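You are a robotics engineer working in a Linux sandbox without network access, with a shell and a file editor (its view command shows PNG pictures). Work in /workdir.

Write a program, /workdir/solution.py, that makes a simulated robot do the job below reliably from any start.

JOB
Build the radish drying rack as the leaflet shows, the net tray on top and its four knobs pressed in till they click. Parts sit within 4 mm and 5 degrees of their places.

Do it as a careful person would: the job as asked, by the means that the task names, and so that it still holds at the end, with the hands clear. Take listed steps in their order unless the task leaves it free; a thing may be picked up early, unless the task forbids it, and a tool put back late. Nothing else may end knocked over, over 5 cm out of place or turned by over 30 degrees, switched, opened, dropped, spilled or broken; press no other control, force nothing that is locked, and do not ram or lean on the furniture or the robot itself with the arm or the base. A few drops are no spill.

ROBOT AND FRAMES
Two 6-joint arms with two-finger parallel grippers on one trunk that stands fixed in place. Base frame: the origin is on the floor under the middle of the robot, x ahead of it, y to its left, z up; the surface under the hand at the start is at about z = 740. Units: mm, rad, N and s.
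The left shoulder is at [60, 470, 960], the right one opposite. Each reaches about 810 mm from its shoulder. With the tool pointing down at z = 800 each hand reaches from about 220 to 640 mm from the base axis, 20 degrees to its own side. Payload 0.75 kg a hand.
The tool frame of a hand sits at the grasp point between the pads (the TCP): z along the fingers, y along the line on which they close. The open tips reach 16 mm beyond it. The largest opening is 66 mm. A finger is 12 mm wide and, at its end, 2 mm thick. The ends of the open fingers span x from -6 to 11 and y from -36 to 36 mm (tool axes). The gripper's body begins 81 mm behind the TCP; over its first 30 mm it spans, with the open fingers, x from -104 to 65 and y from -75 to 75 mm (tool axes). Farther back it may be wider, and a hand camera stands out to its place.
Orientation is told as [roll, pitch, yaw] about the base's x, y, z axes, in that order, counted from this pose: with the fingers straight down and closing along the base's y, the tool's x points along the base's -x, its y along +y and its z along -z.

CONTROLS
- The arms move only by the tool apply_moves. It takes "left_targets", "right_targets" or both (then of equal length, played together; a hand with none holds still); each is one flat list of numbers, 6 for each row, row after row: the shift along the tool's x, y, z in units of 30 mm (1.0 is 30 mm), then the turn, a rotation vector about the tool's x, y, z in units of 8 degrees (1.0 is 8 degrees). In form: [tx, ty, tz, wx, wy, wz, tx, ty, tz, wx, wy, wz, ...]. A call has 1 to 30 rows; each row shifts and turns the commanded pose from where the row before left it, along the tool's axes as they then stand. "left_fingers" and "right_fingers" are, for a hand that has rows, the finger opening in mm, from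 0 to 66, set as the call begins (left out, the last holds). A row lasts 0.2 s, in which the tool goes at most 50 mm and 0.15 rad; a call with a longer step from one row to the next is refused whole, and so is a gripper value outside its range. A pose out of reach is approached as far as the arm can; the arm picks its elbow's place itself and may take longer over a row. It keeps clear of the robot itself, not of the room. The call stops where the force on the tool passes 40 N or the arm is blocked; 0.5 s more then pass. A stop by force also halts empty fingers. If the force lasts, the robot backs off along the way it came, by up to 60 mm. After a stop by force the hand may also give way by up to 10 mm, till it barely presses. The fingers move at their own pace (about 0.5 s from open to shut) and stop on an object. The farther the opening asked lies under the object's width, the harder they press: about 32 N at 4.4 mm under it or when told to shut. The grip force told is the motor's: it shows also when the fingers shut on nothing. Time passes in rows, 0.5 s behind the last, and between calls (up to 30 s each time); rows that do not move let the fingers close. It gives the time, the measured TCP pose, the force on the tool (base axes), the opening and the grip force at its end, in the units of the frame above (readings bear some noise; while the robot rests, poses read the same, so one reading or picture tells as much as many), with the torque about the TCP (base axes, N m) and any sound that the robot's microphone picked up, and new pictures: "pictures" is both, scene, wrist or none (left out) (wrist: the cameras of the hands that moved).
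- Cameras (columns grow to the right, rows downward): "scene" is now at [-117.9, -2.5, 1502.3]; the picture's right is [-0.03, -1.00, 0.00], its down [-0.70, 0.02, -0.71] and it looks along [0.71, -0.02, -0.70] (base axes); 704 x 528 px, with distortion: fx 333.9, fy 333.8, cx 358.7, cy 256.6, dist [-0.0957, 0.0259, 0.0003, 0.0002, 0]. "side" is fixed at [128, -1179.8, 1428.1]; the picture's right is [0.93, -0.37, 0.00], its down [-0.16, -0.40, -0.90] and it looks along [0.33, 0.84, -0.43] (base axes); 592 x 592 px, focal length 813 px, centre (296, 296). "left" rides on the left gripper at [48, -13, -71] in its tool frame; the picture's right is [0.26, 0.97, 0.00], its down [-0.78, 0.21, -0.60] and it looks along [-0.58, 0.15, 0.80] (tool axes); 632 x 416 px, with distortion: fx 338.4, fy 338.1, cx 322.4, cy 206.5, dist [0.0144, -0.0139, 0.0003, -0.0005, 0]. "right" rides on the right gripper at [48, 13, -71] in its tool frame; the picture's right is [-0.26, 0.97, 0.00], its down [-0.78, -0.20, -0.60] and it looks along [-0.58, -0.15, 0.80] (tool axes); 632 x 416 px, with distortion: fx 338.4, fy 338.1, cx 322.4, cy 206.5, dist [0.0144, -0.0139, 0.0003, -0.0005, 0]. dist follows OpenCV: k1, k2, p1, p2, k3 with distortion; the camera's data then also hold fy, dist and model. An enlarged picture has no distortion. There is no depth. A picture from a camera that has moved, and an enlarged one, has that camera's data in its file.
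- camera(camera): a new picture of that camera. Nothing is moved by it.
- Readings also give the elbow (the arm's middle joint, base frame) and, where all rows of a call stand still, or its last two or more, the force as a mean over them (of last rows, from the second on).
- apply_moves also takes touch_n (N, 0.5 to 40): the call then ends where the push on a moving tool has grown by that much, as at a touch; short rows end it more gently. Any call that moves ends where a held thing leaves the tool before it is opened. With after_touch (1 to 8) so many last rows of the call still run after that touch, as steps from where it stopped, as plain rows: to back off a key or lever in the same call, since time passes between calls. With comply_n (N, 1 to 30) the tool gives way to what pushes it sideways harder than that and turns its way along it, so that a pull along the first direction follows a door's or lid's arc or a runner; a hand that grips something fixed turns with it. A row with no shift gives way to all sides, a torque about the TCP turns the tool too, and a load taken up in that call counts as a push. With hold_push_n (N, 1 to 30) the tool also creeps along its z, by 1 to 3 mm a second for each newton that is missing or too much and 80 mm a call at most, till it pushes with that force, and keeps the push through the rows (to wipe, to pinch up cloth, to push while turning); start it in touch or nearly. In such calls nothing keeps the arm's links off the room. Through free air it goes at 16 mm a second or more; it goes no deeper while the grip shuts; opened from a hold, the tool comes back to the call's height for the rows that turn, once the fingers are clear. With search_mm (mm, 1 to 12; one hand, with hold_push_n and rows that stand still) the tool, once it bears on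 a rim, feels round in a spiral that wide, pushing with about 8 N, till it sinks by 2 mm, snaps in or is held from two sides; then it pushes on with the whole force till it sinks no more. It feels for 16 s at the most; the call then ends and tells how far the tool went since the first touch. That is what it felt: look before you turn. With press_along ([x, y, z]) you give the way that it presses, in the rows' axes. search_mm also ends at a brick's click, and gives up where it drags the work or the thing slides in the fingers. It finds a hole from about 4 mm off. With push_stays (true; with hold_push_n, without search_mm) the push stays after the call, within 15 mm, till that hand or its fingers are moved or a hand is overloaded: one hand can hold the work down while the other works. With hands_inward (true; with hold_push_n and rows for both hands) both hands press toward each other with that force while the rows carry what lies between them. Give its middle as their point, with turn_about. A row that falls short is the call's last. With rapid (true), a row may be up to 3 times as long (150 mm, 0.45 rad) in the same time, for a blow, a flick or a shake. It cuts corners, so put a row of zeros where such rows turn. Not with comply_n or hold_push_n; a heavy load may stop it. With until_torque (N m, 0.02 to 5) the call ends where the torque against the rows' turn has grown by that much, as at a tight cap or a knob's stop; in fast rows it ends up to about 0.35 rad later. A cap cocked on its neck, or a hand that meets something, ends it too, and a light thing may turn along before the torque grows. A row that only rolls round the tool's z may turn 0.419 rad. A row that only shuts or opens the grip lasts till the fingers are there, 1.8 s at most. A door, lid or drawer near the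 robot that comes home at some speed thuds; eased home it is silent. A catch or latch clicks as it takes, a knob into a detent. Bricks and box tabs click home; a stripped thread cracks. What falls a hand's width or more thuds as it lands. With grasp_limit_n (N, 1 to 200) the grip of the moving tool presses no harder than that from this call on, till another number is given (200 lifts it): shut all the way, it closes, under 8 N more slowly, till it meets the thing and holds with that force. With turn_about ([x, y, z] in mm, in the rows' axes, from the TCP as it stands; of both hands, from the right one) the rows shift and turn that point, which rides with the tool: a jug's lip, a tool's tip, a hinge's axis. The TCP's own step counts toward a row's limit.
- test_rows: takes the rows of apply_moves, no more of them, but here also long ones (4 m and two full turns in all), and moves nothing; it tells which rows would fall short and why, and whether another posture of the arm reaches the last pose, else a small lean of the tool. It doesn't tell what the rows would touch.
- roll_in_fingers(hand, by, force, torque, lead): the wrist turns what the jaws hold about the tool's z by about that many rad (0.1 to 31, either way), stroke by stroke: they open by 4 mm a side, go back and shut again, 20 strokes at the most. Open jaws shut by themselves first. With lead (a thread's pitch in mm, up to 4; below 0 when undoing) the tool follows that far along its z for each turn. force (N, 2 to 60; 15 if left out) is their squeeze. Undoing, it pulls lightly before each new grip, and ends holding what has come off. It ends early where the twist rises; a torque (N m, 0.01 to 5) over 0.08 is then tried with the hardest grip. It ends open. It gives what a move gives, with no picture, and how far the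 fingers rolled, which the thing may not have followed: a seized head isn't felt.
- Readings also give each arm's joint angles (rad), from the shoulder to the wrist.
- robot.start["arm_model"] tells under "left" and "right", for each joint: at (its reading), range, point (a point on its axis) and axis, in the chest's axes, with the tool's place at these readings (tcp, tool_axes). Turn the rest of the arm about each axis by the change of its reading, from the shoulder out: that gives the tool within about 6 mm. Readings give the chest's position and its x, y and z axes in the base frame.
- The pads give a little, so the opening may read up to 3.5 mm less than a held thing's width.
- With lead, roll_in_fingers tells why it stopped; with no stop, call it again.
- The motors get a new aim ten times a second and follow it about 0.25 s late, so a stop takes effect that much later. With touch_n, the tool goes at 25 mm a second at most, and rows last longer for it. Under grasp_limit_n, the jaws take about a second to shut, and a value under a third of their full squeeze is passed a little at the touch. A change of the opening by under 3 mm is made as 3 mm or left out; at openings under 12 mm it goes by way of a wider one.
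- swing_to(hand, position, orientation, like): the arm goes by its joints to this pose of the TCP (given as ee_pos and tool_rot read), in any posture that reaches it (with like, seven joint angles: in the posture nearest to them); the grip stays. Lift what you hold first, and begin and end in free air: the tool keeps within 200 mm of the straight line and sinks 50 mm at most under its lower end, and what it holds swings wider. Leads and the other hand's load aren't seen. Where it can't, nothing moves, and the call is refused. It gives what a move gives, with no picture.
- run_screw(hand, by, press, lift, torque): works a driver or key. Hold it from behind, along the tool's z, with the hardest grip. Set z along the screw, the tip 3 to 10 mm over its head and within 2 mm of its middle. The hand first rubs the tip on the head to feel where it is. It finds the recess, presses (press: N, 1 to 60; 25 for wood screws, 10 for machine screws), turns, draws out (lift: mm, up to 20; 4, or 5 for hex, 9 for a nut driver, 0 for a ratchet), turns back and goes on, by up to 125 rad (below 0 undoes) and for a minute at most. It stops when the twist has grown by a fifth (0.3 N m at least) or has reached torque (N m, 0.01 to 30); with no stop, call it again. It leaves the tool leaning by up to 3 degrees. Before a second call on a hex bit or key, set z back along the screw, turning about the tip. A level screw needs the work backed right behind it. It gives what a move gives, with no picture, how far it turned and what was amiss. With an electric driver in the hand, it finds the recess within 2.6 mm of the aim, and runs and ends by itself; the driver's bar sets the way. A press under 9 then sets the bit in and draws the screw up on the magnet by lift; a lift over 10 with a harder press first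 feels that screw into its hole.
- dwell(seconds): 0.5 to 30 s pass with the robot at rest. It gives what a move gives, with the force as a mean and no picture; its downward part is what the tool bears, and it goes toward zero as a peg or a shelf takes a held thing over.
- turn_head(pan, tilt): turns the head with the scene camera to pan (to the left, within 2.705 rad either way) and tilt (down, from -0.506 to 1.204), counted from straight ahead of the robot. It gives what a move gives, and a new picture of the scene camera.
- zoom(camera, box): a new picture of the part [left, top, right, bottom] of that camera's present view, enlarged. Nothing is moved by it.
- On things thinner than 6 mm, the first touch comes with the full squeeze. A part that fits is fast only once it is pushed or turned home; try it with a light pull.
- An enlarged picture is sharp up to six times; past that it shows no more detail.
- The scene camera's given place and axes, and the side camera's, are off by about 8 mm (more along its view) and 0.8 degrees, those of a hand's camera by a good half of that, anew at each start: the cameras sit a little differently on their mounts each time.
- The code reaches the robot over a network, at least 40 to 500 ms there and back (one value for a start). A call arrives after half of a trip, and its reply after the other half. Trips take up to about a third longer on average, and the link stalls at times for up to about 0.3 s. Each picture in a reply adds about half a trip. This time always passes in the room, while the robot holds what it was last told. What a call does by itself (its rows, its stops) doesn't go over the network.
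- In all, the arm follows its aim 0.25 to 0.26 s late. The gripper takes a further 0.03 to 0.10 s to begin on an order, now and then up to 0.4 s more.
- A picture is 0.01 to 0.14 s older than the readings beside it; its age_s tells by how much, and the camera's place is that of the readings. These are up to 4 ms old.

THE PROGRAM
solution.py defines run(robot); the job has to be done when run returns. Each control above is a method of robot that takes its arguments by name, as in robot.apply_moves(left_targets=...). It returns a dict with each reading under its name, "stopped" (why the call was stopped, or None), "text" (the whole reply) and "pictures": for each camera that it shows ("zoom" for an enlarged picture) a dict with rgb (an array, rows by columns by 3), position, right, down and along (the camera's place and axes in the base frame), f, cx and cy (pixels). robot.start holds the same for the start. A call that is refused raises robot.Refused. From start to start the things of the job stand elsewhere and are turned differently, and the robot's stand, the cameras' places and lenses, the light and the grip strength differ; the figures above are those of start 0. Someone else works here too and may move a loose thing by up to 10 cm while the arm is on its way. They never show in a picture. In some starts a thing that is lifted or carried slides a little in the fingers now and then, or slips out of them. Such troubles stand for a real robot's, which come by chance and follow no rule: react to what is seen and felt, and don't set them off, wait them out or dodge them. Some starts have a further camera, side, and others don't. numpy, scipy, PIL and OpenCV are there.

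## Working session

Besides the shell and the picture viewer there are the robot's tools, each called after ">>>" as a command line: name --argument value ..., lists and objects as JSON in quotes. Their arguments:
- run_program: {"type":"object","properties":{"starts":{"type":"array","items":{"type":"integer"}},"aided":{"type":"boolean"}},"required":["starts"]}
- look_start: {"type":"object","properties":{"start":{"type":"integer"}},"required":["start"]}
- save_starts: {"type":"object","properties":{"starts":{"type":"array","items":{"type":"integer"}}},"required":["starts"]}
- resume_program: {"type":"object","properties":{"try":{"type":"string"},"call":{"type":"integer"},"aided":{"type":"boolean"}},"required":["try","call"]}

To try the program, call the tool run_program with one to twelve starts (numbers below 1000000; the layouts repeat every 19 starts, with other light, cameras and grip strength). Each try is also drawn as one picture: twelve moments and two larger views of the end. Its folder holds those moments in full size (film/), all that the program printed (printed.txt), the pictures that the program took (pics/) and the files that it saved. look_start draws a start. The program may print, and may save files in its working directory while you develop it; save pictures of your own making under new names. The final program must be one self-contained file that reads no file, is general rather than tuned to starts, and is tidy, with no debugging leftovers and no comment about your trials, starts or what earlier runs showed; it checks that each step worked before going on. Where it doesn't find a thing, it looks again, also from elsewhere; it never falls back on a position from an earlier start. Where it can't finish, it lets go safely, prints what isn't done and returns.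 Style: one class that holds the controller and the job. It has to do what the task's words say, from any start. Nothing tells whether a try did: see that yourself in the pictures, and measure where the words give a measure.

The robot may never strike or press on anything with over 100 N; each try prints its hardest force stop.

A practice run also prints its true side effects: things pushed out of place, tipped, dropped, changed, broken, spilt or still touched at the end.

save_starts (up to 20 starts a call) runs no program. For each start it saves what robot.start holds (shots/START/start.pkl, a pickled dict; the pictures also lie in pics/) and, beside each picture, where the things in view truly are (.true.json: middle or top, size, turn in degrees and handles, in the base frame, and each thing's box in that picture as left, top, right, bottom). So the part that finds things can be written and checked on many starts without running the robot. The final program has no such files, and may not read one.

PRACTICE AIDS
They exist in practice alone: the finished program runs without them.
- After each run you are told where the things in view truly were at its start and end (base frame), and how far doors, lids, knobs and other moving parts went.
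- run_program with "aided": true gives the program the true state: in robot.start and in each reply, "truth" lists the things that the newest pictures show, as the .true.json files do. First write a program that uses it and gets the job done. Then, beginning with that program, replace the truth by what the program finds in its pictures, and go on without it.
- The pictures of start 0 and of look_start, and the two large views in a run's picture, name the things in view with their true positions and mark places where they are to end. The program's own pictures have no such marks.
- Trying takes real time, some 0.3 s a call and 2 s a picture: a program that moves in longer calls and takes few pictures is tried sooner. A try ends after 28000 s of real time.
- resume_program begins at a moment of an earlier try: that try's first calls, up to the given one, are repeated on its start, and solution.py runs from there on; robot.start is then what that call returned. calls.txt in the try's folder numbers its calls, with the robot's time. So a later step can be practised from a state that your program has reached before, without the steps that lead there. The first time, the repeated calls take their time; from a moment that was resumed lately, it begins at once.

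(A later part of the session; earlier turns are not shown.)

```bash
cd /workdir && wc -l src/*.py && cat src/h_job.py | sed -n 1,520p
```

```text
   19 src/0_head.py
  105 src/a_geometry.py
  125 src/b_shapes.py
  243 src/c_vision.py
  135 src/d_parts.py
  206 src/dd_search.py
  166 src/e_arms.py
   80 src/f_room.py
  184 src/g_plans.py
  682 src/h_job.py
 1945 total
# ---------------------------------------------------------------- the job

STEPS = [("drip tray", "drip tray"), ("lower posts", "post"), ("slatted tray", "slatted tray"),
         ("upper posts", "post"), ("net tray", "net tray"), ("knobs", "knob")]  # name, kind of part
PATIENCE = 5  # troubles in a row
WORKTOP = [(x, y, TABLE_Z) for x in (190, 800) for y in (-760, 760)] + [(600, 0, 1000)]
SITES = [pose((x, y, TABLE_Z), about_z(turn)) for x in range(440, 561, 20) for y in range(-260, 261, 15)
         for turn in np.radians(np.arange(0, 180, 15))]
LOOKOUTS = [(520, 330, -1.4), (330, 200, -0.3), (330, 420, 0.3), (560, 260, -0.7)]  # x, y, heading on the left side
TRAY_LOOKOUTS = [(20, 190, 0, 0, 0), (-110, 150, 0, 28, 0), (-20, 170, 0, 15, 80), (0, 190, 0, 30, 160),
                 (-20, 170, 0, 15, -80), (-40, 170, 1.3, 25, 0), (-40, 170, -1.3, 25, 0)]  # ahead, up, turn, tilt, roll
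RESISTANCE = 6.5  # N; a larger upward force tells that the hand or its load rests on something
LEANS = {"post": 0.9, "knob": 2.0} | dict.fromkeys(TRAYS, 1.5)  # degrees; let go leaning more, a part may jump out
KNOB_PROUD = 2.3  # a knob that has not clicked stands this much above its seat


class RackBuilder:
    """Drives both arms and builds the rack. A step that goes wrong raises RuntimeError."""

    def __init__(self, robot):
        self.robot = robot
        self.arms = [make_arm("left"), make_arm("right")]
        self.head, self.head_picture = frame(np.eye(4)), None
        self.lens = frame(np.eye(4), self.head)
        self.things, self.fence, self.table = [], np.zeros((0, 3)), None
        self.awkward, self.clicked, self.snapped = [], set(), False
        self.site, self.surveyed, self.calibrated = None, False, False
        self.step, self.setbacks = 0, 0
        self.read(robot.start)
        for arm in self.arms:
            arm.aim = arm.q.copy()

    # ------------------------------------------------------------ moving

    def read(self, reply):
        heard = str(reply.get("heard", ""))
        self.snapped |= "snap" in heard
        self.surveyed &= "thud" not in heard
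        for arm in self.arms:
            turn = Rotation.from_euler("xyz", reply[f"{arm.name}_tool_rot"]).as_matrix() @ TOOL_DOWN
            arm.q = backward(pose(reply[f"{arm.name}_ee_pos"] - arm.shoulder, turn))
            arm.width = reply[f"{arm.name}_gripper_width"]
            arm.force = np.array(reply[f"{arm.name}_ft_force"])
            arm.hand.T = hand_pose(arm, arm.q)
            for side, finger in zip((-1, 1), arm.fingers):
                finger.T = pose((0, side * arm.width / 2, 0))

    def send(self, arm, aims, opening=None, **options):
        """Takes the commanded pose through these joint aims."""
        aims = [q for a, b in zip([arm.aim] + aims, aims) for q in joint_line(a, b, 48, eased=False)]
        if opening is not None:
            options[f"{arm.name}_fingers"] = opening
        for first in range(0, len(aims), 30):
            batch = aims[first:first + 30]
            options[f"{arm.name}_targets"] = rows_between([arm.aim] + batch).ravel().tolist()
            reply = self.robot.apply_moves(**options)
            self.read(reply)
            halted = reply["stopped"] or "out of reach" in reply["text"]
            arm.aim = arm.q.copy() if halted else batch[-1]
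            if halted:
                arm.way, arm.sag = np.zeros(6), np.zeros(6)
            if arm.held and arm.width < WIDTHS[arm.held.kind] / 2:
                self.things.remove(arm.held)
                lost, arm.held = arm.held, None
                raise RuntimeError(f"the {lost.kind} slipped out of the {arm.name} hand")
            if halted:
                raise RuntimeError(f"the {arm.name} arm stopped: {reply['stopped'] or 'out of reach'}")
        return reply

    def drive(self, arm, path, **options):
        """Moves the joints along a path through free air, each aimed ahead by its friction."""
        q, aims = arm.q, []
        for goal in path:
            arm.way = np.where(np.abs(goal - q) > 1e-4, np.sign(goal - q), arm.way)
            q = goal
            aims.append(aim_for(arm, q))
        self.send(arm, aims, **options)
        arm.sag += 0.5 * (q - arm.q)

    def slide(self, arm, point, goal, step=5.0, height_weight=1.0):
        """Takes a point of the hand straight to goal. The command only shifts, as small turns get lost."""
        start, first = carry(arm.hand.T, point), arm.q
        q, aims = arm.q, [arm.aim]
        count = int(np.linalg.norm(goal - start) / step) + 1
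        for place in np.linspace(start, goal, count + 1)[1:]:
            aim = backward(shifted(forward(aims[-1]), shift_for(arm, q, arm.way, point, place, height_weight)))
            if aim is None:
                raise RuntimeError(f"the {arm.name} arm cannot reach")
            aim = aims[-1] + wrap(aim - aims[-1])
            moved, arm.way = give_way(arm.way, aim - aims[-1], friction(arm, q))
            q = q + moved
            aims.append(aim)
        self.send(arm, aims[1:])
        unforeseen = (np.abs(q - first) < 1e-4) & (np.abs(arm.q - first) > 0.002)
        arm.way = np.where(unforeseen, np.sign(arm.q - first), arm.way)

    def settle(self, arm, point, goal, height=1.5, tries=5):
        """Brings a point of the hand onto goal, in height to within height; gives how far it stays above."""
        for _ in range(tries):
            miss = goal - carry(arm.hand.T, point)
            if np.hypot(*miss[:2]) < 0.7 and abs(miss[2]) < height or miss[2] < 0 and arm.force[2] > RESISTANCE:
                break
            self.slide(arm, point, goal, 12, 0.7 / height)
        return (carry(arm.hand.T, point) - goal)[2]

    def lift(self, arm, point, by):
        """Raises a point of the hand straight up, the first part of the way with care."""
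        start = carry(arm.hand.T, point)
        for height in (5, 11, by, by):
            if carry(arm.hand.T, point)[2] < start[2] + height - 3:
                self.slide(arm, point, start + height * UP, 4)

    def square_up(self, arm, T, tolerance):
        """Turns the hand to T, first a little aside so that the last turn is large enough to be followed."""
        for _ in range(4):
            miss = rotation_vector(T[:3, :3] @ arm.hand.T[:3, :3].T)
            if np.linalg.norm(miss / np.radians(tolerance)) < 1:
                break
            goal = self.reach(arm, T)
            arm.sag += arm.aim - aim_for(arm, arm.q)
            self.drive(arm, [goal + (0, -0.004, 0, 0, 0.03, 0), goal])

    def reach(self, arm, T):
        q = joints_for(arm, T)
        if q is None:
            raise RuntimeError(f"the {arm.name} arm cannot reach")
        return q

    def points(self, *left_out):
        return obstacles([thing for thing in self.things if thing not in left_out], self.fence)

    def travel(self, arm, T, **options):
        """Takes the hand to T, clear of everything."""
        arm.slack = np.eye(4)
        path = route(arm, self.reach(arm, T), self.points(arm.held))
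        if path is None:
            raise RuntimeError(f"there is no free way for the {arm.name} arm")
        self.drive(arm, path, **options)

    def visit(self, arm, T):
        """Takes the empty hand to a lookout; tells whether there was room for it."""
        q = joints_for(arm, T, 0.05)
        if q is None or clearance(arm, q, self.points(), 66) < SAFE_GAP + 5:
            return False
        self.travel(arm, T, opening=66)
        return True

    def set_fingers(self, arm, opening):
        self.send(arm, [arm.aim] * 2, opening=opening)

    def park(self, *arms):
        """Takes the arms out of each other's way and out of the head's view."""
        for arm in arms:
            T = pose((330, 640 * arm.side, 1060), leaning(0.56 * arm.side, 0))
            if arm.held:
                T = hand_pose(arm, raised(arm, np.r_[0.56 * arm.side, arm.q[1:]], 1060, 0))
            if np.linalg.norm(place_of(arm.hand) - T[:3, 3]) < 40:
                continue
            if route(arm, self.reach(arm, T), self.points(arm.held)) is None:
                self.drive(arm, joint_line(arm.q, raised(arm, arm.q, place_of(arm.hand)[2] + 70, 0), 15))
            self.travel(arm, T)

    def make_way(self, arm):
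        self.park(*(other for other in self.arms if other is not arm))

    # ------------------------------------------------------------ seeing

    def hand_view(self, arm):
        return make_view(self.send(arm, [arm.aim], pictures="wrist")["pictures"][arm.name], arm.camera)

    def head_view(self, points, lens):
        """A sharp view of the region round the points, put together from enlarged pictures."""
        picture = self.head_picture
        local = carry(inverse(self.head.T), points)
        pixels = picture["f"] * local[:, :2] / local[:, 2:] + (picture["cx"], picture["cy"])
        (left, top), (right, bottom) = np.clip([pixels.min(0) - 6, pixels.max(0) + 6], 0, picture["rgb"].shape[1::-1])
        cuts = np.linspace(left, right, int(0.7 * (right - left) / (bottom - top)) + 2)
        boxes = [(max(left, a - 4), top, min(right, b + 4), bottom) for a, b in zip(cuts, cuts[1:])]
        tiles = [self.robot.zoom(camera="scene", box=[int(v) for v in box])["pictures"]["zoom"] for box in boxes]
        return make_view(stitch(tiles), lens)

    def turn_head(self, pan):
        self.head_picture = self.robot.turn_head(pan=pan, tilt=0.85)["pictures"]["scene"]
        self.head.T = camera_pose(self.head_picture)

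    def calibrate_head(self):
        """Finds how the scene camera sits on its mount from the trays, which lie flat and are of known size."""
        self.turn_head(0.0)
        self.lens.T = np.eye(4)
        view, trays = balance(self.head_view(WORKTOP, self.lens)), []
        table = table_cells(view)[1]
        for kind in TRAYS[::-1]:
            tray = part(kind, seek_tray(view, trays, table, kind, 0))
            if agreement(fit([view], [tray], [(tray, spread(6, (1, 1, 3)))])[0])[0] > 0.55:
                trays.append(part(kind, pose((*tray.T[:2, 3], TABLE_Z), about_z(bearing(tray.T[:, 0])))))
        for _ in range(2):
            fit([view], trays, [(self.lens, spread(8, 0.8))] + [(t, leeway(t, 15, 3)) for t in trays], search=False)

    def missing(self, kind):
        return COUNTS[kind] - len(of_kind(self.things, kind))

    def gather(self, view, hands):
        """Adds the posts and knobs that lie about in a view, as far as any are missing."""
        for kind in ("knob", "post"):
            for _ in range(self.missing(kind)):
                self.things += find_stray(view, self.things + hands, self.table, kind)

    def survey(self):
        """Finds all parts anew, and what else stands on the table."""
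        self.park(*self.arms)
        held = [arm.held for arm in self.arms if arm.held]
        for pan in (0.0, 0.15, -0.15):
            self.turn_head(pan)
            view = balance(self.head_view(WORKTOP, self.lens))
            bare, table = table_cells(view)
            things = find_kit(view, table, [kind for kind in TRAYS if not of_kind(held, kind)])
            lacking = [kind for kind in TRAYS + ["board"] if len(of_kind(things + held, kind)) < COUNTS[kind]]
            if not lacking:
                break
        else:
            raise RuntimeError(f"the {lacking[0]} is not to be seen")
        foreign = clutter(view, things, bare)
        self.things, self.table, self.fence = things + held, table & ~foreign, fence_round(foreign)
        self.gather(view, [])
        if not held:
            self.search_closely()
        self.awkward = [thing for thing in of_kind(self.things, "post", "knob") if thing.parent is None]
        self.surveyed = True

    def search_closely(self):
        """Looks with the hand cameras, from several sides, for posts and knobs that the head cannot see."""
        for arm, (x, y, heading) in itertools.product(self.arms, LOOKOUTS):
            if self.calibrated and (self.missing("post") > 0 or self.missing("knob") > 0):
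                self.make_way(arm)
                if self.visit(arm, pose((x, y * arm.side, 1050), leaning(heading * arm.side, 0))):
                    view = self.hand_view(arm)
                    fit([view], self.things + arm.fingers, [(arm.hand, spread(3, 0.6))], wanted=self.things)
                    self.gather(balance(view), arm.fingers)

    def calibrate_arm(self, arm, tray):
        """Finds where the camera sits on the hand, and the arm's errors, from pictures of a tray."""
        arm.sightings, arm.errors = [], np.zeros(18)
        heading = bearing(place_of(tray) - arm.shoulder)
        near = max(0.0, np.linalg.norm((place_of(tray) - arm.shoulder)[:2]) - 500)
        for ahead, height, turn, tilt, roll in TRAY_LOOKOUTS:
            place = place_of(tray) + about_z(heading) @ (ahead - near, 0, height)
            if not self.visit(arm, pose(place, leaning(heading + turn, tilt, roll))):
                continue
            view = self.hand_view(arm)
            if not arm.sightings:
                for doubt in (spread((3, 3, 6), 0.4), spread(1, 0.3)):
                    fit([view], arm.fingers, [(arm.camera, doubt)])
            doubt = spread(*((14, 3.5), (8, 2.5), (5, 1.5))[min(len(arm.sightings), 2)])
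            groups, left = fit([view], self.things + arm.fingers, [(arm.hand, doubt)], wanted=self.things)
            share, count = agreement(groups)
            if share > 0.7 and count > 60:
                arm.sightings.append((arm.q, arm.hand.T, left[0] + spread(0.5, 0.12)))
                learn_errors(arm)
            arm.hand.T = hand_pose(arm, arm.q)

    def calibrate(self):
        """Calibrates the head, then each arm over its nearest tray; again if that was moved meanwhile."""
        self.park(*self.arms)
        self.calibrate_head()
        self.survey()
        arms = self.arms
        for _ in range(3):
            trays = [min(of_kind(self.things, *TRAYS), key=lambda t: np.linalg.norm(place_of(t) - arm.shoulder))
                     for arm in arms]
            for arm, tray in zip(arms, trays):
                self.make_way(arm)
                self.calibrate_arm(arm, tray)
            self.survey()
            arms = [arm for arm, tray in zip(arms, trays) if len(arm.sightings) < 4
                    or np.linalg.norm(place_of(of_kind(self.things, tray.kind)[0]) - place_of(tray)) > 3]
            if not arms:
                self.calibrated = True
                return self.search_closely()
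        raise RuntimeError(f"the {arms[0].name} arm could not be calibrated")

    def check_hold(self, arm, view):
        """Sees how the load sits in the fingers; it may have slid or turned between them."""
        thing, hold, results = arm.held, arm.held.T, []
        for handicap, doubt in ((0, spread(2, 2)), (0.06, spread((7, 1.5, 7), (2, 12, 2)))):
            thing.parent, thing.T = frame(np.eye(4), arm.hand), hold
            groups, _ = fit([view], self.things + arm.fingers, [(thing.parent, doubt)], wanted=[thing])
            attach(thing, arm.hand)
            results.append((agreement(groups)[0] - handicap, thing.T))
        thing.T = max(results, key=lambda result: result[0])[1]

    def look(self, arm, target, play=1.0):
        """Corrects from fresh pictures where the hand, its load and a target are; play scales the target's own doubt."""
        views = [self.hand_view(arm)]
        if arm.held:
            self.check_hold(arm, views[0])
        if target is None:
            return
        root = lineage(target)[-1]
        group = family(self.things, root)
        wanted, free = list(group), [(arm.hand, spread(1.5, 0.4)), (root, leeway(root, 5, 2))]
        if target is not root:
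            free.append((target, play * spread((0.6, 0.6, 0.4), (0.4, 0.4, 0.3) if target.kind in TRAYS else (1.5, 1.5, 0))))
        if arm.held and arm.held.kind in TRAYS:
            lens = frame(np.eye(4), self.lens)
            views.append(self.head_view(skins([target, arm.held]), lens))
            wanted.append(arm.held)
            free += [(lens, spread(2, 0.1)), (arm.held, spread(0.5, 0.3))]
        groups, _ = fit(views, self.things + arm.fingers + [arm.body], free, wanted)
        if agreement(groups, group)[0] < 0.5 or agreement(groups, [target])[0] < 0.4:
            raise RuntimeError(f"the {target.kind} is not where it was")
        arm.slack = inverse(modelled_pose(arm, arm.q, arm.errors)) @ arm.hand.T

    # ------------------------------------------------------------ handling

    def plan(self, thing, goal):
        for arm in self.arms:
            arm.slack = np.eye(4)
        points = self.points(thing)
        return best_move(takings(self.arms, thing, points), goal, points, min(1.0, 0.4 * self.setbacks))

    def seize(self, arm, thing, hold):
        """Grips a thing so that it has the pose hold in the hand."""
        self.travel(arm, world(thing) @ inverse(hold) @ pose(-BACK_OFF * UP), opening=opening_for(part(thing.kind, hold)))
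        self.look(arm, thing)
        T = world(thing) @ inverse(hold)
        self.square_up(arm, T @ pose((5 - BACK_OFF) * UP), 1.2)
        self.slide(arm, TCP, carry(T, -20 * UP), 10)
        self.slide(arm, TCP, T[:3, 3] + 2 * UP, 7)
        self.settle(arm, TCP, T[:3, 3], 1.0, 3)
        self.set_fingers(arm, 0)
        if not -3.5 < arm.width - WIDTHS[thing.kind] < 1.5 + 11 * abs(hold[1, 2]):
            raise RuntimeError(f"the {arm.name} hand did not get hold of the {thing.kind}")
        thing.origin, arm.held, self.snapped = world(thing), thing, False
        self.awkward = [other for other in self.awkward if other is not thing]
        attach(thing, arm.hand)

    def release(self, arm, seat, T):
        """Lets go of the load, which then has the pose T in the frame of seat, and draws the hand back."""
        thing, arm.held = arm.held, None
        if thing:
            opening, thing.parent, thing.T = opening_for(thing), seat, T
            self.set_fingers(arm, opening)
            self.slide(arm, TCP, carry(arm.hand.T, -BACK_OFF * UP), 10)

    def lower(self, arm, seat, goal, lean):
        """Brings the load gently down to goal in the seat's frame; tells whether it sits there within lean degrees."""
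        thing = arm.held

        def target(height):
            return shifted(world(frame(goal, seat)), height * UP)

        def sink(height, *limits):
            return self.settle(arm, carry(thing.T, foot(thing)), carry(target(height), foot(thing)), *limits)

        def upright():
            return angle_between(world(thing)[:3, 2], target(0)[:3, 2]) < lean

        sink(HOVER, 4.0, 2)
        self.square_up(arm, target(HOVER) @ inverse(thing.T), (0.5, 0.5, 0.25) if thing.kind in TRAYS else 0.5)
        self.slide(arm, carry(thing.T, foot(thing)), carry(target(17), foot(thing)), 4)
        sink(15)
        if seat is None:
            for height in (9, 5, 2.5, 0, -2.5):
                if sink(height, 0.8, 3) > 1.2 and height < 9:
                    break
            return True
        self.look(arm, seat)
        if not upright():
            return False
        sink(15)
        if not all(sink(height, 0.8, 3) < 2.5 and arm.force[2] < RESISTANCE for height in (9, 6, 3)):
            return False
        sink(0.5, 0.8, 1)
        if sink(-1.0, 0.8, 2) > 3.2:
            return False
        self.look(arm, seat)
        if thing.kind == "post":
            thing.T = inverse(arm.hand.T) @ in_socket(world(thing), target(0))
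        return upright() and (world(thing) - target(0))[2, 3] < 2

    def draw_out(self, arm, seat, goal):
        """Lifts the load straight up till it is clear of its seat."""
        if arm.held:
            height = (world(arm.held) - world(frame(goal, seat)))[2, 3]
            self.lift(arm, carry(arm.held.T, foot(arm.held)), HOVER - height)

    def leave(self, arm, seat, goal):
        """Leaves the load at goal, a pose in the frame of seat (None: on the table), and checks that it sits there."""
        thing = arm.held
        for attempt in range(6):
            arm.slack, hold = np.eye(4), thing.T
            lean, whim = LEANS[thing.kind] * (1 + 0.09 * attempt), 0.7 * (self.setbacks + attempt // 2)
            T = best_leaving(arm, thing.kind, hold, world(frame(goal, seat)), self.points(thing), whim)[1]
            if T is None:
                raise RuntimeError(f"the {thing.kind} cannot be set down as it is held")
            goal = inverse(world(frame(np.eye(4), seat))) @ T @ hold
            self.travel(arm, shifted(T, HOVER * UP))
            self.look(arm, seat)
            seated = False
            try:
                seated = angle_between(hold[:3, 2], thing.T[:3, 2]) < 5 and self.lower(arm, seat, goal, lean)
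            finally:
                if not seated:
                    self.draw_out(arm, seat, goal)
            if seated:
                break
        else:
            raise RuntimeError(f"the {thing.kind} does not go into its place")
        self.release(arm, seat, goal)
        self.look(arm, thing, 4.0)
        off = inverse(goal) @ thing.T
        if seat and (np.linalg.norm(off[:3, 3]) > 3 or angle_between(off[:3, 2], UP) > (2 if thing.kind in TRAYS else 4)):
            attach(thing, None)

    def move(self, plan, seat, goal):
        if plan.cost == np.inf:
            raise RuntimeError("a part cannot be brought to its place")
        arm, thing = plan.arm, plan.thing
        self.make_way(arm)
        if not arm.held:
            self.seize(arm, thing, plan.hold)
            self.lift(arm, carry(thing.T, foot(thing)), HOVER)
            self.look(arm, None)
        self.leave(arm, seat, goal)

    def press(self, knob):
        """Presses a knob down with the shut fingers, ever harder, till it clicks."""
        points, options = self.points(knob), []
        for arm, tilt in itertools.product(self.arms, range(0, 57, 8)):
            arm.slack = np.eye(4)
            top = carry(world(knob), KNOB_HEAD * UP)
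            poses = [pose(top) @ spin @ pose(turn=leaning(0, tilt)) @ pose(-FINGERTIP) for spin in SPINS]
            cost, T = best_station(arm, poses, points, None, 0.7 * self.setbacks)
            options.append((cost + tilt / 25 + np.linalg.norm(place_of(arm.hand) - top) / 2000, arm, T))
        _, arm, T = min(options, key=lambda option: option[0])
        if T is None:
            raise RuntimeError("a knob cannot be reached from above")
        self.make_way(arm)
        self.travel(arm, shifted(T, HOVER * UP), opening=30)
        self.look(arm, knob, 2.0)
        self.set_fingers(arm, 0)
        top = carry(world(knob), KNOB_HEAD * UP)
        self.slide(arm, FINGERTIP, top + 5 * UP, 4)
        self.settle(arm, FINGERTIP, top + 2 * UP, 1.0)
        aims, motion, trim = [arm.aim], jacobian(arm.q), np.zeros(3)
        for push in np.arange(4, 52, 3.5):
            aims.append(aims[0] - push * motion[2] / STIFFNESS + np.linalg.inv(motion)[:, :3] @ trim)
            self.send(arm, aims[-1:])
            trim += 0.7 * (top - carry(arm.hand.T, FINGERTIP)) * (1, 1, 0)
            if self.snapped or arm.force[2] > 35.5:
                break
        self.send(arm, aims[::-1])
        self.lift(arm, FINGERTIP, HOVER)
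        if not self.snapped:
            raise RuntimeError("a knob does not click")
        self.snapped = False

    # ------------------------------------------------------------ building

    def loose(self, kind):
        """The parts of a kind that are not in the rack: one that is in a hand, or else all."""
        held = of_kind([arm.held for arm in self.arms if arm.held], kind)
        return held or [thing for thing in of_kind(self.things, kind) if lineage(thing)[-1].kind != TRAYS[0]]

    def choose_site(self, base, knob_cost):
        """A pose for the rack that both arms reach well, if possible where its base stands now."""
        knobs, trays = self.loose("knob"), of_kind(self.things, *TRAYS)
        around = np.r_[self.fence, skins(of_kind(self.things, "board", *TRAYS[1:]))]
        around = around[np.unique(np.round(around[:, :2] / 6), axis=0, return_index=True)[1]]
        options = [(0.0, base.T)] + [(1.5, T) for T in SITES]
        options = [(cost + site_cost(self.arms, T, around), T) for cost, T in options]
        ways = {tray.kind: takings(self.arms, tray, self.points(tray, *knobs)) for tray in trays}
        points, best = self.points(*knobs, *trays), (np.inf, None)
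        for cost, T in sorted(options, key=lambda option: option[0]):
            if cost >= best[0]:
                break
            track = sweep(base.T, T, 20)
            cost += sum(knob_cost for knob in knobs if in_the_way(track, skins([knob]), 12))
            if cost >= best[0] or in_the_way(track, around, 8):
                continue
            for more in building_costs(self.arms, T, {k: ways[k] for k in TRAYS[T is base.T:]}, points):
                cost += max(0, more - 3)
                if cost >= best[0]:
                    break
            else:
                best = (cost, T)
        if best[1] is None:
            raise RuntimeError("there is no room for the rack")
        return best[1]

    def free_spots(self, thing, later):
        """Spots on the table for a thing: in reach, in view and clear of the present and the later things."""
        others, eye = [other for other in self.things + later if other is not thing], place_of(self.lens)
        spots = PLAN[::5, ::5][~grown(~self.table, 50)[::5, ::5]]
        room = KDTree(obstacles(others, self.fence)[:, :2]).query(spots)[0]
        spots = np.c_[spots, np.full(len(spots), TABLE_Z)]
        seen = cast(others, eye, unit(spots + 10 * UP - eye))[3] < 0
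        reach = np.min([np.linalg.norm((spots - arm.shoulder)[:, :2], axis=1) for arm in self.arms], axis=0)
        order = np.abs(reach - 400) / 100 + 100 / (room + 1) + np.linalg.norm(spots - place_of(thing), axis=1) / 400
        spots = [spots[k] for k in np.argsort(order) if room[k] > 45 and seen[k] and reach[k] < 620]
        while spots:
            yield spots[0]
            spots = [spot for spot in spots if np.linalg.norm(spot - spots[0]) > 90]

    def lay_aside(self, thing, goals, later, cost):
        """Lays a post or knob where it can be taken to a goal at less than this cost, among the later things."""
        now, then = self.points(thing), obstacles([other for other in later if other is not thing], self.fence)
        ways = takings(self.arms, thing, now, makeshift=True)
        for T in (T for spot in self.free_spots(thing, later) for T in resting_poses(thing.kind, spot)):
            plan = best_move(ways, T, now)
            onward = takings(self.arms, part(thing.kind, T), then) if plan.cost < np.inf else []
            if any(best_move(onward, goal, then).cost < cost for goal in goals):
                self.move(plan, None, T)
                return True
        return False

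    def put_back(self, arm):
        """Leaves a hand's load out of the way: a post in a board, a tray where it was, or else on a free spot."""
        thing, points = arm.held, self.points(arm.held)
        spots, posts = list(self.free_spots(thing, [])), skins(of_kind(self.things, "post"))
```

```bash
cd /workdir && sed -n 520,700p src/h_job.py; cat src/e_arms.py
```

```text
        spots, posts = list(self.free_spots(thing, [])), skins(of_kind(self.things, "post"))
        poses = [T for spot in spots for T in resting_poses(thing.kind, spot)]
        poses += [set_down(thing.kind, pose(spot) @ spin @ pose(turn=world(thing)[:3, :3]))
                  for spot in spots for spin in SPINS[::3]]
        if thing.kind in TRAYS:
            poses = [T for T in [thing.origin] + poses if gap_around(T, points) > 3]
        options = [(None, T) for T in poses]
        if thing.kind == "post" and self.setbacks <= PATIENCE:
            options[:0] = [(board, pose(hole)) for board in of_kind(self.things, "board") for hole in HOLES
                           if np.linalg.norm(posts - carry(world(board), hole), axis=1).min() > 20]
        for seat, goal in options:
            if best_leaving(arm, thing.kind, thing.T, world(frame(goal, seat)), points)[0] < np.inf:
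                return self.leave(arm, seat, goal)
        raise RuntimeError(f"there is no place to put the {thing.kind} down")

    def clear_site(self):
        """Lays aside one knob or stray post that the rack would cover, hide or put out of reach; tells if it did."""
        base, eye = of_kind(self.things, TRAYS[0])[0], place_of(self.lens)
        track = [part(TRAYS[0], T) for T in sweep(base.T, self.site, 40)[1:-1]]
        for thing in list(self.awkward):
            built = rack(self.site, len(TRAYS) - (thing.kind == "post"))
            later = built + track + of_kind(self.things, "board", "knob")
            goals = [world(built[-1]) @ pose(corner) for corner in CORNERS]
            points = obstacles([other for other in later if other is not thing], self.fence)
            hidden = cast(built, eye, unit(place_of(thing) - eye)[None])[3][0] >= 0
            ways = [] if hidden else takings(self.arms, thing, points)
            if any(best_move(ways, goal, points).cost < FAIR_COST + 1 for goal in goals):
                self.awkward.remove(thing)
            elif self.lay_aside(thing, goals, later, FAIR_COST):
                return True
        return False

    def set_base(self, base):
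        """Slides the drip tray to where the rack can be built; at full reach it is too heavy to lift."""
        self.site = self.choose_site(base, np.inf)
        if self.site is base.T:
            return
        points = self.points(base)
        plan = best_slide(takings(self.arms, base, points), self.site, points)
        if plan.cost == np.inf:
            raise RuntimeError("the drip tray cannot be brought to its place")
        arm, self.surveyed = plan.arm, False
        self.make_way(arm)
        self.seize(arm, base, plan.hold)
        try:
            track = [T @ inverse(base.T) for T in sweep(world(base), self.site, 7)]
            self.drive(arm, [self.reach(arm, shifted(T, 3 * UP)) for T in track])
            self.settle(arm, TCP, track[-1][:3, 3], 1.5, 2)
        finally:
            self.release(arm, None, pose((*place_of(base)[:2], TABLE_Z), about_z(bearing(world(base)[:, 0]))))

    def delay(self, thing, shoulder):
        """Orders posts or knobs: stray ones first, then those that bar the way to a knob, then the nearest."""
        barring = any(np.linalg.norm(place_of(other) - place_of(thing)) < 130 for other in self.awkward)
        return np.linalg.norm(place_of(thing) - shoulder) + 1000 * (thing.parent is not None) - 150 * barring

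    def fill_corner(self, tray, corners):
        """Puts a post or knob into one of these corners of a tray, or lays one ready for that."""
        kind, options = fastener(tray), []
        for corner in corners:
            goal = pose(corner + KNOB_PROUD * (kind == "knob") * UP)
            shoulder = self.arms[not any(corner is left for left in ordered_corners(tray)[:2])].shoulder
            for thing in sorted(self.loose(kind), key=lambda t: self.delay(t, shoulder)):
                plan = self.plan(thing, world(tray) @ goal)
                if plan.cost < FAIR_COST:
                    return self.move(plan, tray, goal)
                options.append((plan, goal))
        if not options:
            raise RuntimeError(f"a {kind} is not to be found")
        plan, goal = min(options, key=lambda option: option[0].cost)
        for thing in self.loose(kind) if plan.cost > FAIR_COST + 3 else []:
            if self.lay_aside(thing, [world(tray) @ pose(c) for c in corners], self.things, min(plan.cost - 2, 2 * FAIR_COST)):
                return
        self.move(plan, tray, goal)

    def stack(self, below):
        """Sets the next tray on the four posts."""
        tray = self.loose(TRAYS[TRAYS.index(below.kind) + 1])[0]
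        self.move(self.plan(tray, world(below) @ pose(TIER * UP)), below, pose(TIER * UP))
        self.surveyed &= tray.parent is None

    def fasten(self, tray, seats):
        """Presses the next knob that stands in the top tray; tells whether one was waiting."""
        self.clicked &= {k for k, knob in enumerate(seats) if knob}
        for k, knob in enumerate(seats):
            if knob and k not in self.clicked:
                self.press(knob)
                self.clicked.add(k)
                self.surveyed &= len(self.clicked) < len(seats)
                return True
        return False

    def advance(self):
        """Does the next thing that the leaflet asks for; tells whether anything was left to do."""
        if not self.calibrated:
            self.calibrate()
        if not self.surveyed:
            self.survey()
        base = of_kind(self.things, TRAYS[0])[0]
        built, top = family(self.things, base), top_tray(self.things, base)
        tier, corners = TRAYS.index(top.kind), ordered_corners(top)
        seats = [standing_in(built, top, corner) for corner in corners]
        empty = [corner for corner, thing in zip(corners, seats) if not thing]
        if len(built) == 1 and (self.site is None or not same_stand(self.site, world(base))):
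            self.site = self.choose_site(base, 0.3)
        settled = len(built) > 1 or same_stand(self.site, world(base))
        self.site = world(base) if settled else self.site
        self.step = min(1 + 2 * tier + (not empty), len(STEPS) - 1) if settled else 0
        due = STEPS[self.step][1]
        for arm in self.arms:
            if arm.held:
                if arm.held.kind != due or not empty and due == "knob" or self.setbacks > PATIENCE - 2:
                    self.put_back(arm)
                    return True
                break
        else:
            if self.fasten(top, seats) if due == "knob" else self.clear_site():
                return True
        if not settled:
            self.set_base(base)
        elif empty:
            self.fill_corner(top, empty)
            self.surveyed &= len(empty) > 1 or due == "knob"
        elif due in TRAYS:
            self.stack(top)
        else:
            return False
        return True

    def get_clear(self):
        """Opens the empty hands and takes the arms away."""
        for arm in self.arms:
            if not arm.held and arm.width < 27:
                self.set_fingers(arm, 40)
        self.park(*self.arms)

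    def work(self):
        """Builds the rack; after each trouble it looks at everything again."""
        trouble = "it takes too many steps"
        for _ in range(70):
            try:
                if self.setbacks and not self.surveyed:
                    self.get_clear()
                if not self.advance():
                    print("The rack is built and its four knobs have clicked.")
                    return
                self.setbacks = 0
            except (RuntimeError, self.robot.Refused) as error:
                self.surveyed, self.setbacks = False, self.setbacks + 1
                if self.setbacks > PATIENCE:
                    trouble = error
                    break
        for arm in self.arms * 2:
            with contextlib.suppress(RuntimeError, self.robot.Refused):
                if arm.held:
                    self.put_back(arm)
        with contextlib.suppress(RuntimeError, self.robot.Refused):
            self.get_clear()
        print(f"Not done: {', '.join(name for name, _ in STEPS[self.step:])} ({trouble}).")


def run(robot):
    RackBuilder(robot).work()
# ---------------------------------------------------------------- arms and hands

UPPER_ARM, UPPER_BEND, FOREARM, HAND_LENGTH = 305.86, 0.196, 300.0, 199.8
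JOINT_LOW = np.array([-1.9, -1.5, 0.6, -2.6, 0.22, -2.98])
JOINT_HIGH = np.array([1.9, 1.22, 2.95, 2.6, 2.12, 2.98])
FRICTION = np.array([1.5, 4.5, 6.0, 2.0, 2.0, 2.0]) / 1000  # how far an aim runs ahead of its joint, unloaded
STIFFNESS = 230e3  # N mm per rad
LINK_WEIGHTS = np.array([10.9, 11.0, 5.15])  # N, as if at the elbow, the wrist and the TCP
EASY_LOAD = 13.2e3  # N mm; with an eighth more the shoulder can no longer lift
SHIFT_GRID = np.array(list(itertools.product(range(-4, 5), repeat=3)), float)
ERROR_SPREAD = np.r_[np.full(6, 0.05), spread(12, 1.2), spread(1, 0.3)]
MOUNTS = {"left": (48, -12.7, -70, -0.544, -0.4181, 1.2642),
          "right": (48, 12.7, -70, -0.4479, -0.5822, 1.7592)}
HAND_BODY = [block((-28, 28), (-75, 75), (-115, -78), DARK), block((-112, 0), (-32, 32), (-160, -86), DARK),
             hull([(x, y, z) for x, z in ((25, -70), (57, -66), (66, -78), (25, -115)) for y in (-26, 26)], DARK),
             block((-38, 38), (-45, 45), (-225, -110), DARK)]


def finger_shape(side):
    blade = [(x, y, 16.2) for x in (-1.55, 8.36) for y in (0, 2)]
    blade += [(x, y, -39.7) for x, y in ((21.1, 5.46), (19.67, 26.3), (-21.43, 5.46), (-20.43, 26.3))]
    knuckle = [(x, y, z) for y in (2, 30)
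               for x, z in ((19.6, -36.7), (28.6, -45.7), (32.6, -53.7), (29.6, -65), (-22.4, -39.7), (-30.4, -65))]
    return shape([], [hull(np.multiply(blade, (1, side, 1)), DARK)], [hull(np.multiply(knuckle, (1, side, 1)), DARK)])


def make_arm(name):
    """An arm: its joints as read (q) and as commanded (aim), its errors, and the nodes of its hand."""
    side = 1 if name == "left" else -1
    hand = frame(np.eye(4))
    return SimpleNamespace(
        name=name, side=side, shoulder=np.array([60.0, 470 * side, 960]), hand=hand, held=None,
        q=None, aim=None, way=np.zeros(6), sag=np.zeros(6), width=66.0, force=np.zeros(3),
        errors=np.zeros(18), slack=np.eye(4), sightings=[], camera=frame(twist(np.array(MOUNTS[name])), hand),
        body=frame(np.eye(4), hand, shape(hidden=HAND_BODY), kind="hand"),
        fingers=[frame(np.eye(4), hand, finger_shape(s), kind="finger") for s in (-1, 1)])


def elbow_and_wrist(q):
    upper, fore = q[1] + UPPER_BEND, q[1] + q[2]
    elbow = UPPER_ARM * np.array([np.sin(upper), 0, np.cos(upper)])
    return np.array([elbow, elbow + FOREARM * np.array([np.sin(fore), 0, np.cos(fore)])]) @ about_z(q[0]).T


def forward(q):
    """The tool's pose, seen from the shoulder."""
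    R = about_z(q[0]) @ about_y(q[1] + q[2]) @ about_z(q[3]) @ about_y(q[4]) @ about_z(q[5])
    return pose(elbow_and_wrist(q)[1] + HAND_LENGTH * R[:, 2], R)


def backward(T):
    """The joints for a tool pose seen from the shoulder, elbow up; None if it lies too far."""
    wrist = T[:3, 3] - HAND_LENGTH * T[:3, 2]
    out, span = np.hypot(*wrist[:2]), np.linalg.norm(wrist)
    cosine = (UPPER_ARM ** 2 + span ** 2 - FOREARM ** 2) / (2 * UPPER_ARM * span)
    if cosine > 1:
        return None
    upper = np.arctan2(out, wrist[2]) - np.arccos(cosine)
    fore = np.arctan2(out - UPPER_ARM * np.sin(upper), wrist[2] - UPPER_ARM * np.cos(upper))
    M = (about_z(bearing(wrist)) @ about_y(fore)).T @ T[:3, :3]
    return np.array([bearing(wrist), upper - UPPER_BEND, fore - upper + UPPER_BEND, np.arctan2(M[1, 2], M[0, 2]),
                     np.arccos(np.clip(M[2, 2], -1, 1)), np.arctan2(M[2, 1], -M[2, 0])])


def jacobian(q):
    """How the tool shifts and turns, in base axes, with each joint."""
    T = forward(q)
    moved = [forward(q + step) for step in 1e-5 * np.eye(6)]
    return 1e5 * np.array([np.r_[M[:3, 3] - T[:3, 3], rotation_vector(M[:3, :3] @ T[:3, :3].T)] for M in moved]).T


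def modelled_pose(arm, q, errors):
    """Where the hand truly is at these readings, given the errors of the joints, the base and the tool."""
    return shifted(twist(errors[6:12]) @ forward(q + errors[:6]) @ twist(errors[12:]), arm.shoulder)


def hand_pose(arm, q):
    return modelled_pose(arm, q, arm.errors) @ arm.slack


def joints_for(arm, T, margin=0.0):
    """The readings that truly put the hand at T; None if they lie beyond the limits less a margin."""
    errors = arm.errors
    q = backward(inverse(twist(errors[6:12])) @ shifted(T, -arm.shoulder) @ inverse(twist(errors[12:]) @ arm.slack))
    if q is None:
        return None
    q = wrap(q - errors[:6])
    return q if np.all((q > JOINT_LOW + margin) & (q < JOINT_HIGH - margin)) else None


def learn_errors(arm):
    """Fits the arm's errors to the poses in which its camera has seen the hand."""
    def misses(x):
        return np.concatenate([untwist(inverse(modelled_pose(arm, q, x * ERROR_SPREAD)) @ T) / doubt
                               for q, T, doubt in arm.sightings] + [x])

    arm.errors = least_squares(misses, arm.errors / ERROR_SPREAD, loss="soft_l1", f_scale=2.5, max_nfev=12).x * ERROR_SPREAD


def shoulder_load(q, load):
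    """The torque on the shoulder from the weight of the arm, and of a load that has its pose in the hand."""
    T, outward = forward(q), about_z(q[0])[:, 0]
    torque = LINK_WEIGHTS @ np.vstack([elbow_and_wrist(q), T[:3, 3]]) @ outward
    return torque + (WEIGHTS[load.kind] * carry(T, load.T[:3, 3]) @ outward if load else 0)


def friction(arm, q):
    """The joints' friction at q; the shoulder's grows with its load."""
    return FRICTION + (0, 0.26 * shoulder_load(q, arm.held) / STIFFNESS, 0, 0, 0, 0)


def aim_for(arm, q):
    """The aims that bring the joints to q, on the way that they are going."""
    return q + FRICTION + friction(arm, q) * (arm.way - 1) + arm.sag


def give_way(way, step, band):
    """What joints do when their aims step: how far they move, and how far they then pull against their friction."""
    strain = way * band + step
    return strain - np.clip(strain, -band, band), np.clip(strain / band, -1, 1)


def shift_for(arm, q, way, point, goal, height_weight):
    """The shift of the command that brings a point of the hand nearest to goal, whichever joints stick."""
    here = carry(hand_pose(arm, q), point)
    motion = 1e5 * np.array([carry(hand_pose(arm, q + step), point) - here for step in 1e-5 * np.eye(6)])
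    steps = np.linalg.inv(jacobian(q))[:, :3].T
    best = miss = goal - here
    bands = np.outer((0.75, 1.25), friction(arm, q))
    for size in (4.5, 1.2, 0.3):
        shifts = best + size * SHIFT_GRID
        cost = 0.004 * ((shifts - miss) ** 2).sum(1)
        for band in bands:
            cost += (((give_way(way, shifts @ steps, band)[0] @ motion - miss) * (1, 1, height_weight)) ** 2).sum(1)
        best = shifts[cost.argmin()]
    return best


def leaning(heading, tilt, roll=0.0):
    """A tool that points down and leans its tips toward heading, the camera behind them; degrees of tilt and roll."""
    return about_z(heading) @ about_y(np.pi - np.radians(tilt)) @ about_z(np.radians(roll))


def rows_between(aims):
    """The rows of apply_moves that take the commanded pose through these joint aims."""
    poses = [forward(aim) for aim in aims]
    steps = [untwist(inverse(A) @ B) for A, B in zip(poses, poses[1:])]
    return np.array(steps) / np.r_[np.full(3, 30), np.full(3, np.radians(8))]


def joint_line(start, end, step=38.0, eased=True):
    """Joint vectors from start (left out) to end, with the tool going step mm a row at most."""
    A, B = forward(start), forward(end)
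    length = max(np.abs(end - start)[:3].max() * 400, np.linalg.norm(B[:3, 3] - A[:3, 3]))
    count = int(max(length / step, np.abs(end - start).max() / 0.12)) + 1
    while True:
        share = np.arange(count + 1) / count
        share = 0.2 * share + 0.4 * (1 - np.cos(np.pi * share)) if eased else share
        path = start + np.outer(share, end - start)
        rows = rows_between(path)
        excess = max(np.linalg.norm(rows[:, :3], axis=1).max() * 30 / step, np.linalg.norm(rows[:, 3:], axis=1).max() / 0.88)
        if excess <= 1:
            return list(path[1:])
        count = int(count * excess) + 1
```

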